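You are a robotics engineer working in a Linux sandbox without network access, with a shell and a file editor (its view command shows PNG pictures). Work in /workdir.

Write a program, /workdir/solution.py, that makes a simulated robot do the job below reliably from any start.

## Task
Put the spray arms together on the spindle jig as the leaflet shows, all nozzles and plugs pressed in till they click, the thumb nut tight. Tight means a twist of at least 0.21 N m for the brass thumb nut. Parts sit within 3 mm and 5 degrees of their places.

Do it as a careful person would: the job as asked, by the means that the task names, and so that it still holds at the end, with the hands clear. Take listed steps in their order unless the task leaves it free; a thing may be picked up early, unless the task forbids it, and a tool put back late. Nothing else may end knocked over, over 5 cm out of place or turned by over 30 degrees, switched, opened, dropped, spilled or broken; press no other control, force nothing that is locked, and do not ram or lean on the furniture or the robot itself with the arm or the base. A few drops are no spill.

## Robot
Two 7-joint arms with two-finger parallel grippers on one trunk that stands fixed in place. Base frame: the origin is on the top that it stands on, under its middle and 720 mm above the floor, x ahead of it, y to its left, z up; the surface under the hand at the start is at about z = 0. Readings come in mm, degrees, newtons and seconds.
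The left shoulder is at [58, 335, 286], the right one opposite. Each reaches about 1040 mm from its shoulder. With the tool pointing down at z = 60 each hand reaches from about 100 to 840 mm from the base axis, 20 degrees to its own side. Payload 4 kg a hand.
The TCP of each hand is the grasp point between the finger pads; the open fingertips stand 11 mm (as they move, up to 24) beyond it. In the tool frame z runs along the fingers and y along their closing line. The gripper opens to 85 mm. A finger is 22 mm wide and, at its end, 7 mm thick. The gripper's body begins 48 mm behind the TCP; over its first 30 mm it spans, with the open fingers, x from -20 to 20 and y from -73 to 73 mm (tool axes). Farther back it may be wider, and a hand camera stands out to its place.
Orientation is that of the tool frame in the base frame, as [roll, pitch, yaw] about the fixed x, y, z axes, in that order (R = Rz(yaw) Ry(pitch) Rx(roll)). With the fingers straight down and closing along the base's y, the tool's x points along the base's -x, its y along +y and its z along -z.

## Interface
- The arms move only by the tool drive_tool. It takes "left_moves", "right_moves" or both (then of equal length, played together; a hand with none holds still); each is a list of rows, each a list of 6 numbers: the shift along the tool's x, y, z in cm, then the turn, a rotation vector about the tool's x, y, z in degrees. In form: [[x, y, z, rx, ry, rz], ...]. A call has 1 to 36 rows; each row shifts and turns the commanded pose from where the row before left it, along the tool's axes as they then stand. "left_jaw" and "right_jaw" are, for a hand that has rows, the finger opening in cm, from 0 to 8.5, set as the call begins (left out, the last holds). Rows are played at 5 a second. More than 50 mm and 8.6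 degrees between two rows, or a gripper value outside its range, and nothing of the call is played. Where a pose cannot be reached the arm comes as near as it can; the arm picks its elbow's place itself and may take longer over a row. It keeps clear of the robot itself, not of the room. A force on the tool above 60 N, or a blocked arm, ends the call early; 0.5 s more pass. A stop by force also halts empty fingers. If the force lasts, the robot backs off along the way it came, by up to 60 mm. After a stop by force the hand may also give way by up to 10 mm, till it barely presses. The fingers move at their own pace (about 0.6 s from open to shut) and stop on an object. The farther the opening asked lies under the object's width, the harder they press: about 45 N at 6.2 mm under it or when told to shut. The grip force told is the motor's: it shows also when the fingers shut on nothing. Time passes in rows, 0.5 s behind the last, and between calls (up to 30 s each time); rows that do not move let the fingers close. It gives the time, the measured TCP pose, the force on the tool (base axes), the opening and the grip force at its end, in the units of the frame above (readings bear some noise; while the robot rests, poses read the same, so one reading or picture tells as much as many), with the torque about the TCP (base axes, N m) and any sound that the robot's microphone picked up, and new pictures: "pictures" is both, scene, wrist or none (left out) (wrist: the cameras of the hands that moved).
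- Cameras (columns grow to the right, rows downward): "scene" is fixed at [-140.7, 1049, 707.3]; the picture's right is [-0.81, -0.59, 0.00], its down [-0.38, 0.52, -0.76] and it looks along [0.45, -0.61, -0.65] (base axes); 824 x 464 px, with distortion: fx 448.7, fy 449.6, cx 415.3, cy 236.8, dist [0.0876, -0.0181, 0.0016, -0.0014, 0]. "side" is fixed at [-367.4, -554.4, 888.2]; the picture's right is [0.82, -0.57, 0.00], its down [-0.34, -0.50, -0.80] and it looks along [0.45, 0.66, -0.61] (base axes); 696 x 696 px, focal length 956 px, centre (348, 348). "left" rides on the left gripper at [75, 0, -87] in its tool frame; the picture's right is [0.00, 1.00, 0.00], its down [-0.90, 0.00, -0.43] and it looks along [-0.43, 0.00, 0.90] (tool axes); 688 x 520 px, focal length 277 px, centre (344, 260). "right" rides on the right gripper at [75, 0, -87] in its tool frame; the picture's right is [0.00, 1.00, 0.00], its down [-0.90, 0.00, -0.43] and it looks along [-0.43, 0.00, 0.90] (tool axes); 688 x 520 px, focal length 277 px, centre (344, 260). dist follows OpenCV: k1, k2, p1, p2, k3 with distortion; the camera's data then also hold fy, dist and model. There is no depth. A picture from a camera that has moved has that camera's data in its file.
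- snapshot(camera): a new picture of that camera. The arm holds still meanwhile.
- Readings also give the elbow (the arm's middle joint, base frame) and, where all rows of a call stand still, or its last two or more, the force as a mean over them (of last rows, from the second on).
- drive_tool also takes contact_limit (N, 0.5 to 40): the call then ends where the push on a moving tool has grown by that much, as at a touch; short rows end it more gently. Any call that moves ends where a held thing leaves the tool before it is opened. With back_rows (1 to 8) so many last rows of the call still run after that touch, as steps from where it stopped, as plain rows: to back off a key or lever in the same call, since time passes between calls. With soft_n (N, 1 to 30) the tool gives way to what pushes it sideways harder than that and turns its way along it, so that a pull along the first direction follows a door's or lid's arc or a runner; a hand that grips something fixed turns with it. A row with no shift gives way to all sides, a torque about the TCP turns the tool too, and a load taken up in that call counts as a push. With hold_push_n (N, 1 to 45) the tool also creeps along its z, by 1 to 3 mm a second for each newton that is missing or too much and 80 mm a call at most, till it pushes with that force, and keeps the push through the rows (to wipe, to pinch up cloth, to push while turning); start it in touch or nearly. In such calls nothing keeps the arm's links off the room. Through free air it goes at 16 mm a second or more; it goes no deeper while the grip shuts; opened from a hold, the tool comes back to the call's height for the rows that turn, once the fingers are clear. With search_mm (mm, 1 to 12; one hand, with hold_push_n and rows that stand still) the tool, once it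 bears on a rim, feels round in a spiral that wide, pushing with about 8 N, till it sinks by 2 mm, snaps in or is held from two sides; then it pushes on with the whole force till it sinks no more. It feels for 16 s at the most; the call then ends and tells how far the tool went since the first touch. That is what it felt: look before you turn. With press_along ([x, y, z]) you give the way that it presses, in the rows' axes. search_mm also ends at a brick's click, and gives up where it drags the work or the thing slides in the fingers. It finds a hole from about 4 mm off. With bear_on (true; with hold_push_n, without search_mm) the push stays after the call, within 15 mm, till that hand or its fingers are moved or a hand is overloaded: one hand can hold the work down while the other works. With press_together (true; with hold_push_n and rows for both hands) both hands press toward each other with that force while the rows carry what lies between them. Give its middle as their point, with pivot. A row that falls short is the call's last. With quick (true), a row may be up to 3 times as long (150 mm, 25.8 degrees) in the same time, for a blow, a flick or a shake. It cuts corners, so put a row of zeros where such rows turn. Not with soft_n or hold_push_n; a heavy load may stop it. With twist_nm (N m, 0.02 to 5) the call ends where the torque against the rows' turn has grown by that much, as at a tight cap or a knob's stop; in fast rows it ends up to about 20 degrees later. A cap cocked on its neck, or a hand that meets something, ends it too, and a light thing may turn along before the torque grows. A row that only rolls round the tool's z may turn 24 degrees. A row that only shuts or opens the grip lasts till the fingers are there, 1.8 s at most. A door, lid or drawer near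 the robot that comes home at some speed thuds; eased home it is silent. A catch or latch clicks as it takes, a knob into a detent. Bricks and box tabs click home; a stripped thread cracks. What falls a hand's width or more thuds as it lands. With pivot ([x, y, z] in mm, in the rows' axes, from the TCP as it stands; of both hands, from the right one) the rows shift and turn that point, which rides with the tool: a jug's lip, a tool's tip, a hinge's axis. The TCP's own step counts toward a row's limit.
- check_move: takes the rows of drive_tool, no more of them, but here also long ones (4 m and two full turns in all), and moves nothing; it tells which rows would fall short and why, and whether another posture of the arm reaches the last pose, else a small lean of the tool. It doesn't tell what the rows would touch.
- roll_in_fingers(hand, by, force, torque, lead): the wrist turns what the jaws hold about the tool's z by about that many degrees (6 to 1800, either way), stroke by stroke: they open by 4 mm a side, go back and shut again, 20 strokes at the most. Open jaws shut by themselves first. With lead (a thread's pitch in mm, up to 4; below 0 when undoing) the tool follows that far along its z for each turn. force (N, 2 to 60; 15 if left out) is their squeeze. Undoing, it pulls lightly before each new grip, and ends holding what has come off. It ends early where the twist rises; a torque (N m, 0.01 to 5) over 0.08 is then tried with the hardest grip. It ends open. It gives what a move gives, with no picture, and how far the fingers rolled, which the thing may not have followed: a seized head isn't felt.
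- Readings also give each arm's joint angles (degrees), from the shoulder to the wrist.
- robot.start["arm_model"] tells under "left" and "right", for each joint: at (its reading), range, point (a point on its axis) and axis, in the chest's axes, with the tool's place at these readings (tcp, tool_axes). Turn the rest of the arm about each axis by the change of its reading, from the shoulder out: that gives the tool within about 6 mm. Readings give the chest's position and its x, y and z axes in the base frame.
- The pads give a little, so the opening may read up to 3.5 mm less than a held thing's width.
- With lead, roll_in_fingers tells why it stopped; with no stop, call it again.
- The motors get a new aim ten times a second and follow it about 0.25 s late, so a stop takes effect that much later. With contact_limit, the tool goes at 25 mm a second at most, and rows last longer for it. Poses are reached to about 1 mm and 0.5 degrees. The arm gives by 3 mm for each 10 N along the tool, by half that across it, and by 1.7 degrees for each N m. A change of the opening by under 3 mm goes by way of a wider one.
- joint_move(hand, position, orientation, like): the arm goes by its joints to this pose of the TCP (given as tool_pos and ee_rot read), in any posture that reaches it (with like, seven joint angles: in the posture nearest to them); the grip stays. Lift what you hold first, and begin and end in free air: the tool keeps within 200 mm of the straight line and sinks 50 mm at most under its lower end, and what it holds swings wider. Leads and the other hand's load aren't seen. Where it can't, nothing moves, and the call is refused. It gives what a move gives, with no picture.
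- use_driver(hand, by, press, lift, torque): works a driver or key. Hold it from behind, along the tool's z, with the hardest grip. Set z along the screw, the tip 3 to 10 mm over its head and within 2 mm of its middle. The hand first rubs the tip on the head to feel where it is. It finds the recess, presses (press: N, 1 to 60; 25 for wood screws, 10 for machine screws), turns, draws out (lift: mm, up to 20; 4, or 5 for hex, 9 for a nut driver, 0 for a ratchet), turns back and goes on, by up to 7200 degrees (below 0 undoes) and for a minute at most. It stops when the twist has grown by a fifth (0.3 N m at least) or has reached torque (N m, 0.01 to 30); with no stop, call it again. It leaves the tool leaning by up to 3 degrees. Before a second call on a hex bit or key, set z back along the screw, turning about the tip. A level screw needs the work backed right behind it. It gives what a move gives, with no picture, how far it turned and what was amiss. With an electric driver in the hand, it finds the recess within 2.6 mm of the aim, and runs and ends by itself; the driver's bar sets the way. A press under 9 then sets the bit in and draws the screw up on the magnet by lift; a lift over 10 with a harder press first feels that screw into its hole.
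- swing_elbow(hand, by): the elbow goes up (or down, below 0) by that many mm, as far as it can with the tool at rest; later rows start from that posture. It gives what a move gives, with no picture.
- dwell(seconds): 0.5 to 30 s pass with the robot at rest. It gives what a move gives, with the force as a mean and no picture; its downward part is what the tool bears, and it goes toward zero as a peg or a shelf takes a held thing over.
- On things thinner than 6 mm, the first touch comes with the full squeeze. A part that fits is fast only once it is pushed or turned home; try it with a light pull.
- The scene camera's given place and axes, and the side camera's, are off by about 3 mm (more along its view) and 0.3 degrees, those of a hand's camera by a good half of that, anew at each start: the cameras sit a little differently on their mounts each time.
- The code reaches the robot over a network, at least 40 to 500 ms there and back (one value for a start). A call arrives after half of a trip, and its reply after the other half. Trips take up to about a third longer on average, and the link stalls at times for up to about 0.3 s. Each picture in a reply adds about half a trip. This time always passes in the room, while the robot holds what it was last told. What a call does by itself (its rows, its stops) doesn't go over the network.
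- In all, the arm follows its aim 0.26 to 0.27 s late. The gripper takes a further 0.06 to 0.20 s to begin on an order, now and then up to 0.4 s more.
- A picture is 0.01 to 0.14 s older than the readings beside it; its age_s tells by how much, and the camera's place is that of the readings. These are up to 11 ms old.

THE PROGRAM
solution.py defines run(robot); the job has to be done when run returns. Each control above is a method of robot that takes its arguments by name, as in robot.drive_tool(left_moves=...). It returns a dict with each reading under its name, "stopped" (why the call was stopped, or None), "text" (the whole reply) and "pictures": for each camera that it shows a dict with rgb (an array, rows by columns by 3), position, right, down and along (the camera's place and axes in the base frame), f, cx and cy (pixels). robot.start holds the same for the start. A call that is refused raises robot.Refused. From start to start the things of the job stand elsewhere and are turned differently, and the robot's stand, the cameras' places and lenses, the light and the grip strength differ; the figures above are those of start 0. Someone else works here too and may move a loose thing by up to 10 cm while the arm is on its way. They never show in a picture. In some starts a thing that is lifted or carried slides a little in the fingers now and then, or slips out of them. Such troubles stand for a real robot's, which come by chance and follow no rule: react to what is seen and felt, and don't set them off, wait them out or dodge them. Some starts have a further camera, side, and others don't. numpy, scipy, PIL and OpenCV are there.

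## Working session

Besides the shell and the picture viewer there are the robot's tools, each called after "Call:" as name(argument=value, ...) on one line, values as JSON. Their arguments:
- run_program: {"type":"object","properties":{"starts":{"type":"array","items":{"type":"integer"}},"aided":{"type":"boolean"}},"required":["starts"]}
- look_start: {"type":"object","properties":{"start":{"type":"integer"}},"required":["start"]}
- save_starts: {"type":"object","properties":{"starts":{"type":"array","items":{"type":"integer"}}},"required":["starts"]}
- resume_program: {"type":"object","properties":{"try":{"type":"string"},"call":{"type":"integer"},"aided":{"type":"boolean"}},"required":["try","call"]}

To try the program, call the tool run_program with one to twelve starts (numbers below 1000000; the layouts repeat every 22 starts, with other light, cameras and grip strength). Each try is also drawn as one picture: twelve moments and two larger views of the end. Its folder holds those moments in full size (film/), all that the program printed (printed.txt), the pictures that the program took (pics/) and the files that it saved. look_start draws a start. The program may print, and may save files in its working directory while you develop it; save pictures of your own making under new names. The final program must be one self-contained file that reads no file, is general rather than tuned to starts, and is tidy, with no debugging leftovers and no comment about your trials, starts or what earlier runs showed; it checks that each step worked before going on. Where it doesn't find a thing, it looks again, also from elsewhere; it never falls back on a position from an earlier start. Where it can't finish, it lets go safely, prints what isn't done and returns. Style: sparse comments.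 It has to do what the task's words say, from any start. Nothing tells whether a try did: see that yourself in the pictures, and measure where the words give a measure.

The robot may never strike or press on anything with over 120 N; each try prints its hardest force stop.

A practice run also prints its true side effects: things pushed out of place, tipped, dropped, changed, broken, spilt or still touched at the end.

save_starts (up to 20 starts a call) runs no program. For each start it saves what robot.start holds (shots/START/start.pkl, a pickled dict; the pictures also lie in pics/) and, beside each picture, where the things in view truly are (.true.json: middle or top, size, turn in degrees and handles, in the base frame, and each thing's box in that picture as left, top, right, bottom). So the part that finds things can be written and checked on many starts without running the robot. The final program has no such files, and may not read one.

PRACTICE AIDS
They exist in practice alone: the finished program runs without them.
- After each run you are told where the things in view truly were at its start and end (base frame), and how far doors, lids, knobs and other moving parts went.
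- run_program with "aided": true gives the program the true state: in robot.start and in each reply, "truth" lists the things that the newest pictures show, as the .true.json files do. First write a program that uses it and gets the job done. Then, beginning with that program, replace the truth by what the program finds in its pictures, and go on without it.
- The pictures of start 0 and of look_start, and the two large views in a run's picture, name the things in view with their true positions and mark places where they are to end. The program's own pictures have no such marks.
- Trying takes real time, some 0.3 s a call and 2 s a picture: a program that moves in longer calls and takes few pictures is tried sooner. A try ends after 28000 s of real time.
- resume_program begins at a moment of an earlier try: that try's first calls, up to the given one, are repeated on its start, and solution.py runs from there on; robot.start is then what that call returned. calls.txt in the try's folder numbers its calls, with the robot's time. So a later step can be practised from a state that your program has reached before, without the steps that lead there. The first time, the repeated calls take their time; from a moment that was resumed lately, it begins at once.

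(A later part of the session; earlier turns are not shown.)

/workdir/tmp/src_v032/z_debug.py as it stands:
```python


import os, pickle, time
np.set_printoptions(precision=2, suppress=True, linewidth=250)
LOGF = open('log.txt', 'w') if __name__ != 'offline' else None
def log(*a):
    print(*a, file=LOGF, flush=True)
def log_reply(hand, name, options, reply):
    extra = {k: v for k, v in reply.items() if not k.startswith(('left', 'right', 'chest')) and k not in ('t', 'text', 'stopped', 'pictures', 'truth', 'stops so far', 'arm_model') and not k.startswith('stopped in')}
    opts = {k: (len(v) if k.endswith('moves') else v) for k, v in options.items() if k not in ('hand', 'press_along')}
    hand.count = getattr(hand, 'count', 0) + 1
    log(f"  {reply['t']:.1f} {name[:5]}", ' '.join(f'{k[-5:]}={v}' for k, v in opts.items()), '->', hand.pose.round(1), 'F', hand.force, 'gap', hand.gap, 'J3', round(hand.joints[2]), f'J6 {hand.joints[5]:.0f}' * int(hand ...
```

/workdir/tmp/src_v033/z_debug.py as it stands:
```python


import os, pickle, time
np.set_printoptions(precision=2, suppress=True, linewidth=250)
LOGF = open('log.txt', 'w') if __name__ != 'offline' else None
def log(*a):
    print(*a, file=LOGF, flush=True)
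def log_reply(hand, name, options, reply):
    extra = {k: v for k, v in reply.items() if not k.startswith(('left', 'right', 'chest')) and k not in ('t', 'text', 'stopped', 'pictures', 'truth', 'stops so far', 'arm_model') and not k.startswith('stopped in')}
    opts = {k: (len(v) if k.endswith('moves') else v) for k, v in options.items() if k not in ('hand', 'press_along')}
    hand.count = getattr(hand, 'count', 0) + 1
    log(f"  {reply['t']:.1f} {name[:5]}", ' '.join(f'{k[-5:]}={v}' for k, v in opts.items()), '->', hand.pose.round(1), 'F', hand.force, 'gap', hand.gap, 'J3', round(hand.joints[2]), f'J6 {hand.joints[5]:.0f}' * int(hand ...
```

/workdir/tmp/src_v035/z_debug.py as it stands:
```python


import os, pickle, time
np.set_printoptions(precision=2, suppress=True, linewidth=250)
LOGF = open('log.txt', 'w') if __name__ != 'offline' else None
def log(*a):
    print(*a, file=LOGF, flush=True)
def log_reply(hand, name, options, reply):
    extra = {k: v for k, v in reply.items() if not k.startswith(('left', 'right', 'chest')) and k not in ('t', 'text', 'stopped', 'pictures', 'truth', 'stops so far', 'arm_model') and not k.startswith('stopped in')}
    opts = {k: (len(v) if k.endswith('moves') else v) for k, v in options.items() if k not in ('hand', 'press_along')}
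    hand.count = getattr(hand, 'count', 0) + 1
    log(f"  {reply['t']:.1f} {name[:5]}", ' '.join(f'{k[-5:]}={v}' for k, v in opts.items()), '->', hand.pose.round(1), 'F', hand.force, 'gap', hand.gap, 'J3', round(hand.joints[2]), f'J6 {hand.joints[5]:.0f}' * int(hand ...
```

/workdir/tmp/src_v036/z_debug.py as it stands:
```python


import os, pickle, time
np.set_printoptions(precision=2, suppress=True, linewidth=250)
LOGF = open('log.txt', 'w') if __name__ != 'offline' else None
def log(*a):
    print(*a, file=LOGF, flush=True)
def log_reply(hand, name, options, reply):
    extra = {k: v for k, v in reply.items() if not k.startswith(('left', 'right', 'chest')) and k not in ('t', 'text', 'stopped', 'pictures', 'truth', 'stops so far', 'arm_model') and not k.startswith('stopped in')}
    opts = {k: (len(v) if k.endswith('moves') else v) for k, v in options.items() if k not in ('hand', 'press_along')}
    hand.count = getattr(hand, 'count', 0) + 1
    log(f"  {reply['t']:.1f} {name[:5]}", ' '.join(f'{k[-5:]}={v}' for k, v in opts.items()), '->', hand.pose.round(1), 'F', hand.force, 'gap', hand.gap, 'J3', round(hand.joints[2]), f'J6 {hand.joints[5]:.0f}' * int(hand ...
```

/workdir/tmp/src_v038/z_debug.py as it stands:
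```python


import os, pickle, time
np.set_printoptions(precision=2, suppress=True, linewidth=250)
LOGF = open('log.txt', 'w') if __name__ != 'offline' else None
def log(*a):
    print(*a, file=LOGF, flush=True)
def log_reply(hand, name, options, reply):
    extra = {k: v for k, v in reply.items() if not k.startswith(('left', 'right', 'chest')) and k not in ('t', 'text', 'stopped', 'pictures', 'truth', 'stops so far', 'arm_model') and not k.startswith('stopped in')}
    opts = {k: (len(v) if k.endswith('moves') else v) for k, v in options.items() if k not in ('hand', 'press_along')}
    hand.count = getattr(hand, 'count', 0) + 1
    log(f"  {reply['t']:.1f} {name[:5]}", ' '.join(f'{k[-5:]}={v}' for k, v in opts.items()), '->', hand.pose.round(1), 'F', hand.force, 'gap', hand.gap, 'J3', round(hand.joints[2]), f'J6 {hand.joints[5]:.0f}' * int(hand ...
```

```bash
cd /workdir && ls runs | tail -8 && wc -l src/*.py && cat build.sh
```

```text
038_start120
038_start121
038_start122
038_start123
039_start109
039_start115
039_start12
039_start7
   69 src/a_base.py
  139 src/b_parts.py
  303 src/c_vision.py
  278 src/d_plan.py
  154 src/e_hand.py
  280 src/f_bench.py
  555 src/g_job.py
   13 src/z_debug.py
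 1791 total
#!/bin/bash
# ./build.sh [final] [extra.py] : concatenates src into solution.py ("final" strips lines marked #DBG)
cd /workdir
if [ "$1" = final ]; then cat src/[a-g]_*.py | grep -v '#DBG' > solution.py
else cat src/[a-g]_*.py src/z_debug.py $1 > solution.py; fi
python -m py_compile solution.py && wc -l solution.py
```

```bash
cd /workdir && grep -h "^draw\|FORCED SLANT\|thud" runs/039_*/log.txt | cut -c1-200 | head -40
```

```text
draw wash arm [287.72 542.25   9.  ] 0 -68 7.0 (array([355.7 , 540.81,  26.11, 178.78,   0.  ,   0.  ]), array([ 8.66, -5.  ,  0.  ,  0.  ,  0.  ,  0.  ]))
FORCED SLANT
draw rinse arm [274.7   84.57   7.5 ] 0 -68 7.0 (array([342.63,  81.5 ,  26.97, 177.42,  -0.  ,  -0.  ]), array([12.99,  7.5 ,  0.  ,  0.  ,  0.  ,  0.  ]))
FORCED SLANT
draw wash arm [344.86 512.36   9.  ] 0 -68 7.0 (array([ 412.84,  513.99,   26.11, -178.62,    0.  ,    0.  ]), array([ -0., -15.,   0.,   0.,   0.,   0.]))
FORCED SLANT
draw rinse arm [353.02  73.69   7.5 ] 0 -68 7.0 (array([420.98,  71.44,  26.97, 178.11,  -0.  ,   0.  ]), array([ -0., -25.,   0.,   0.,   0.,   0.]))
FORCED SLANT
draw wash arm [339.83 609.16   9.  ] 0 -68 7.0 (array([407.67, 604.63,  26.11, 176.18,  -0.  ,   0.  ]), array([ 17.32, -10.  ,   0.  ,   0.  ,   0.  ,   0.  ]))
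FORCED SLANT
draw rinse arm [319.88 170.21   7.5 ] 0 -68 7.0 (array([ 387.76,  174.21,   26.97, -176.63,    0.  ,   -0.  ]), array([ 38.97, -22.5 ,   0.  ,   0.  ,   0.  ,   0.  ]))
FORCED SLANT
draw wash arm [206.46 505.13   9.  ] 0 -100 6.3 (array([306.37, 500.87,  26.31, 177.55,  -0.  ,   0.  ]), array([ 30.31, -17.5 ,   0.  ,   0.  ,   0.  ,   0.  ]))
FORCED SLANT
draw rinse arm [330.1   56.05   7.5 ] 0 -68 7.0 (array([ 398.08,   57.44,   26.97, -178.83,    0.  ,    0.  ]), array([-21.65, -12.5 ,   0.  ,   0.  ,   0.  ,   0.  ]))
FORCED SLANT
```

```bash
cd /workdir && cp -r src tmp/src_v040 && ./build.sh
```

```text
1791 solution.py
```

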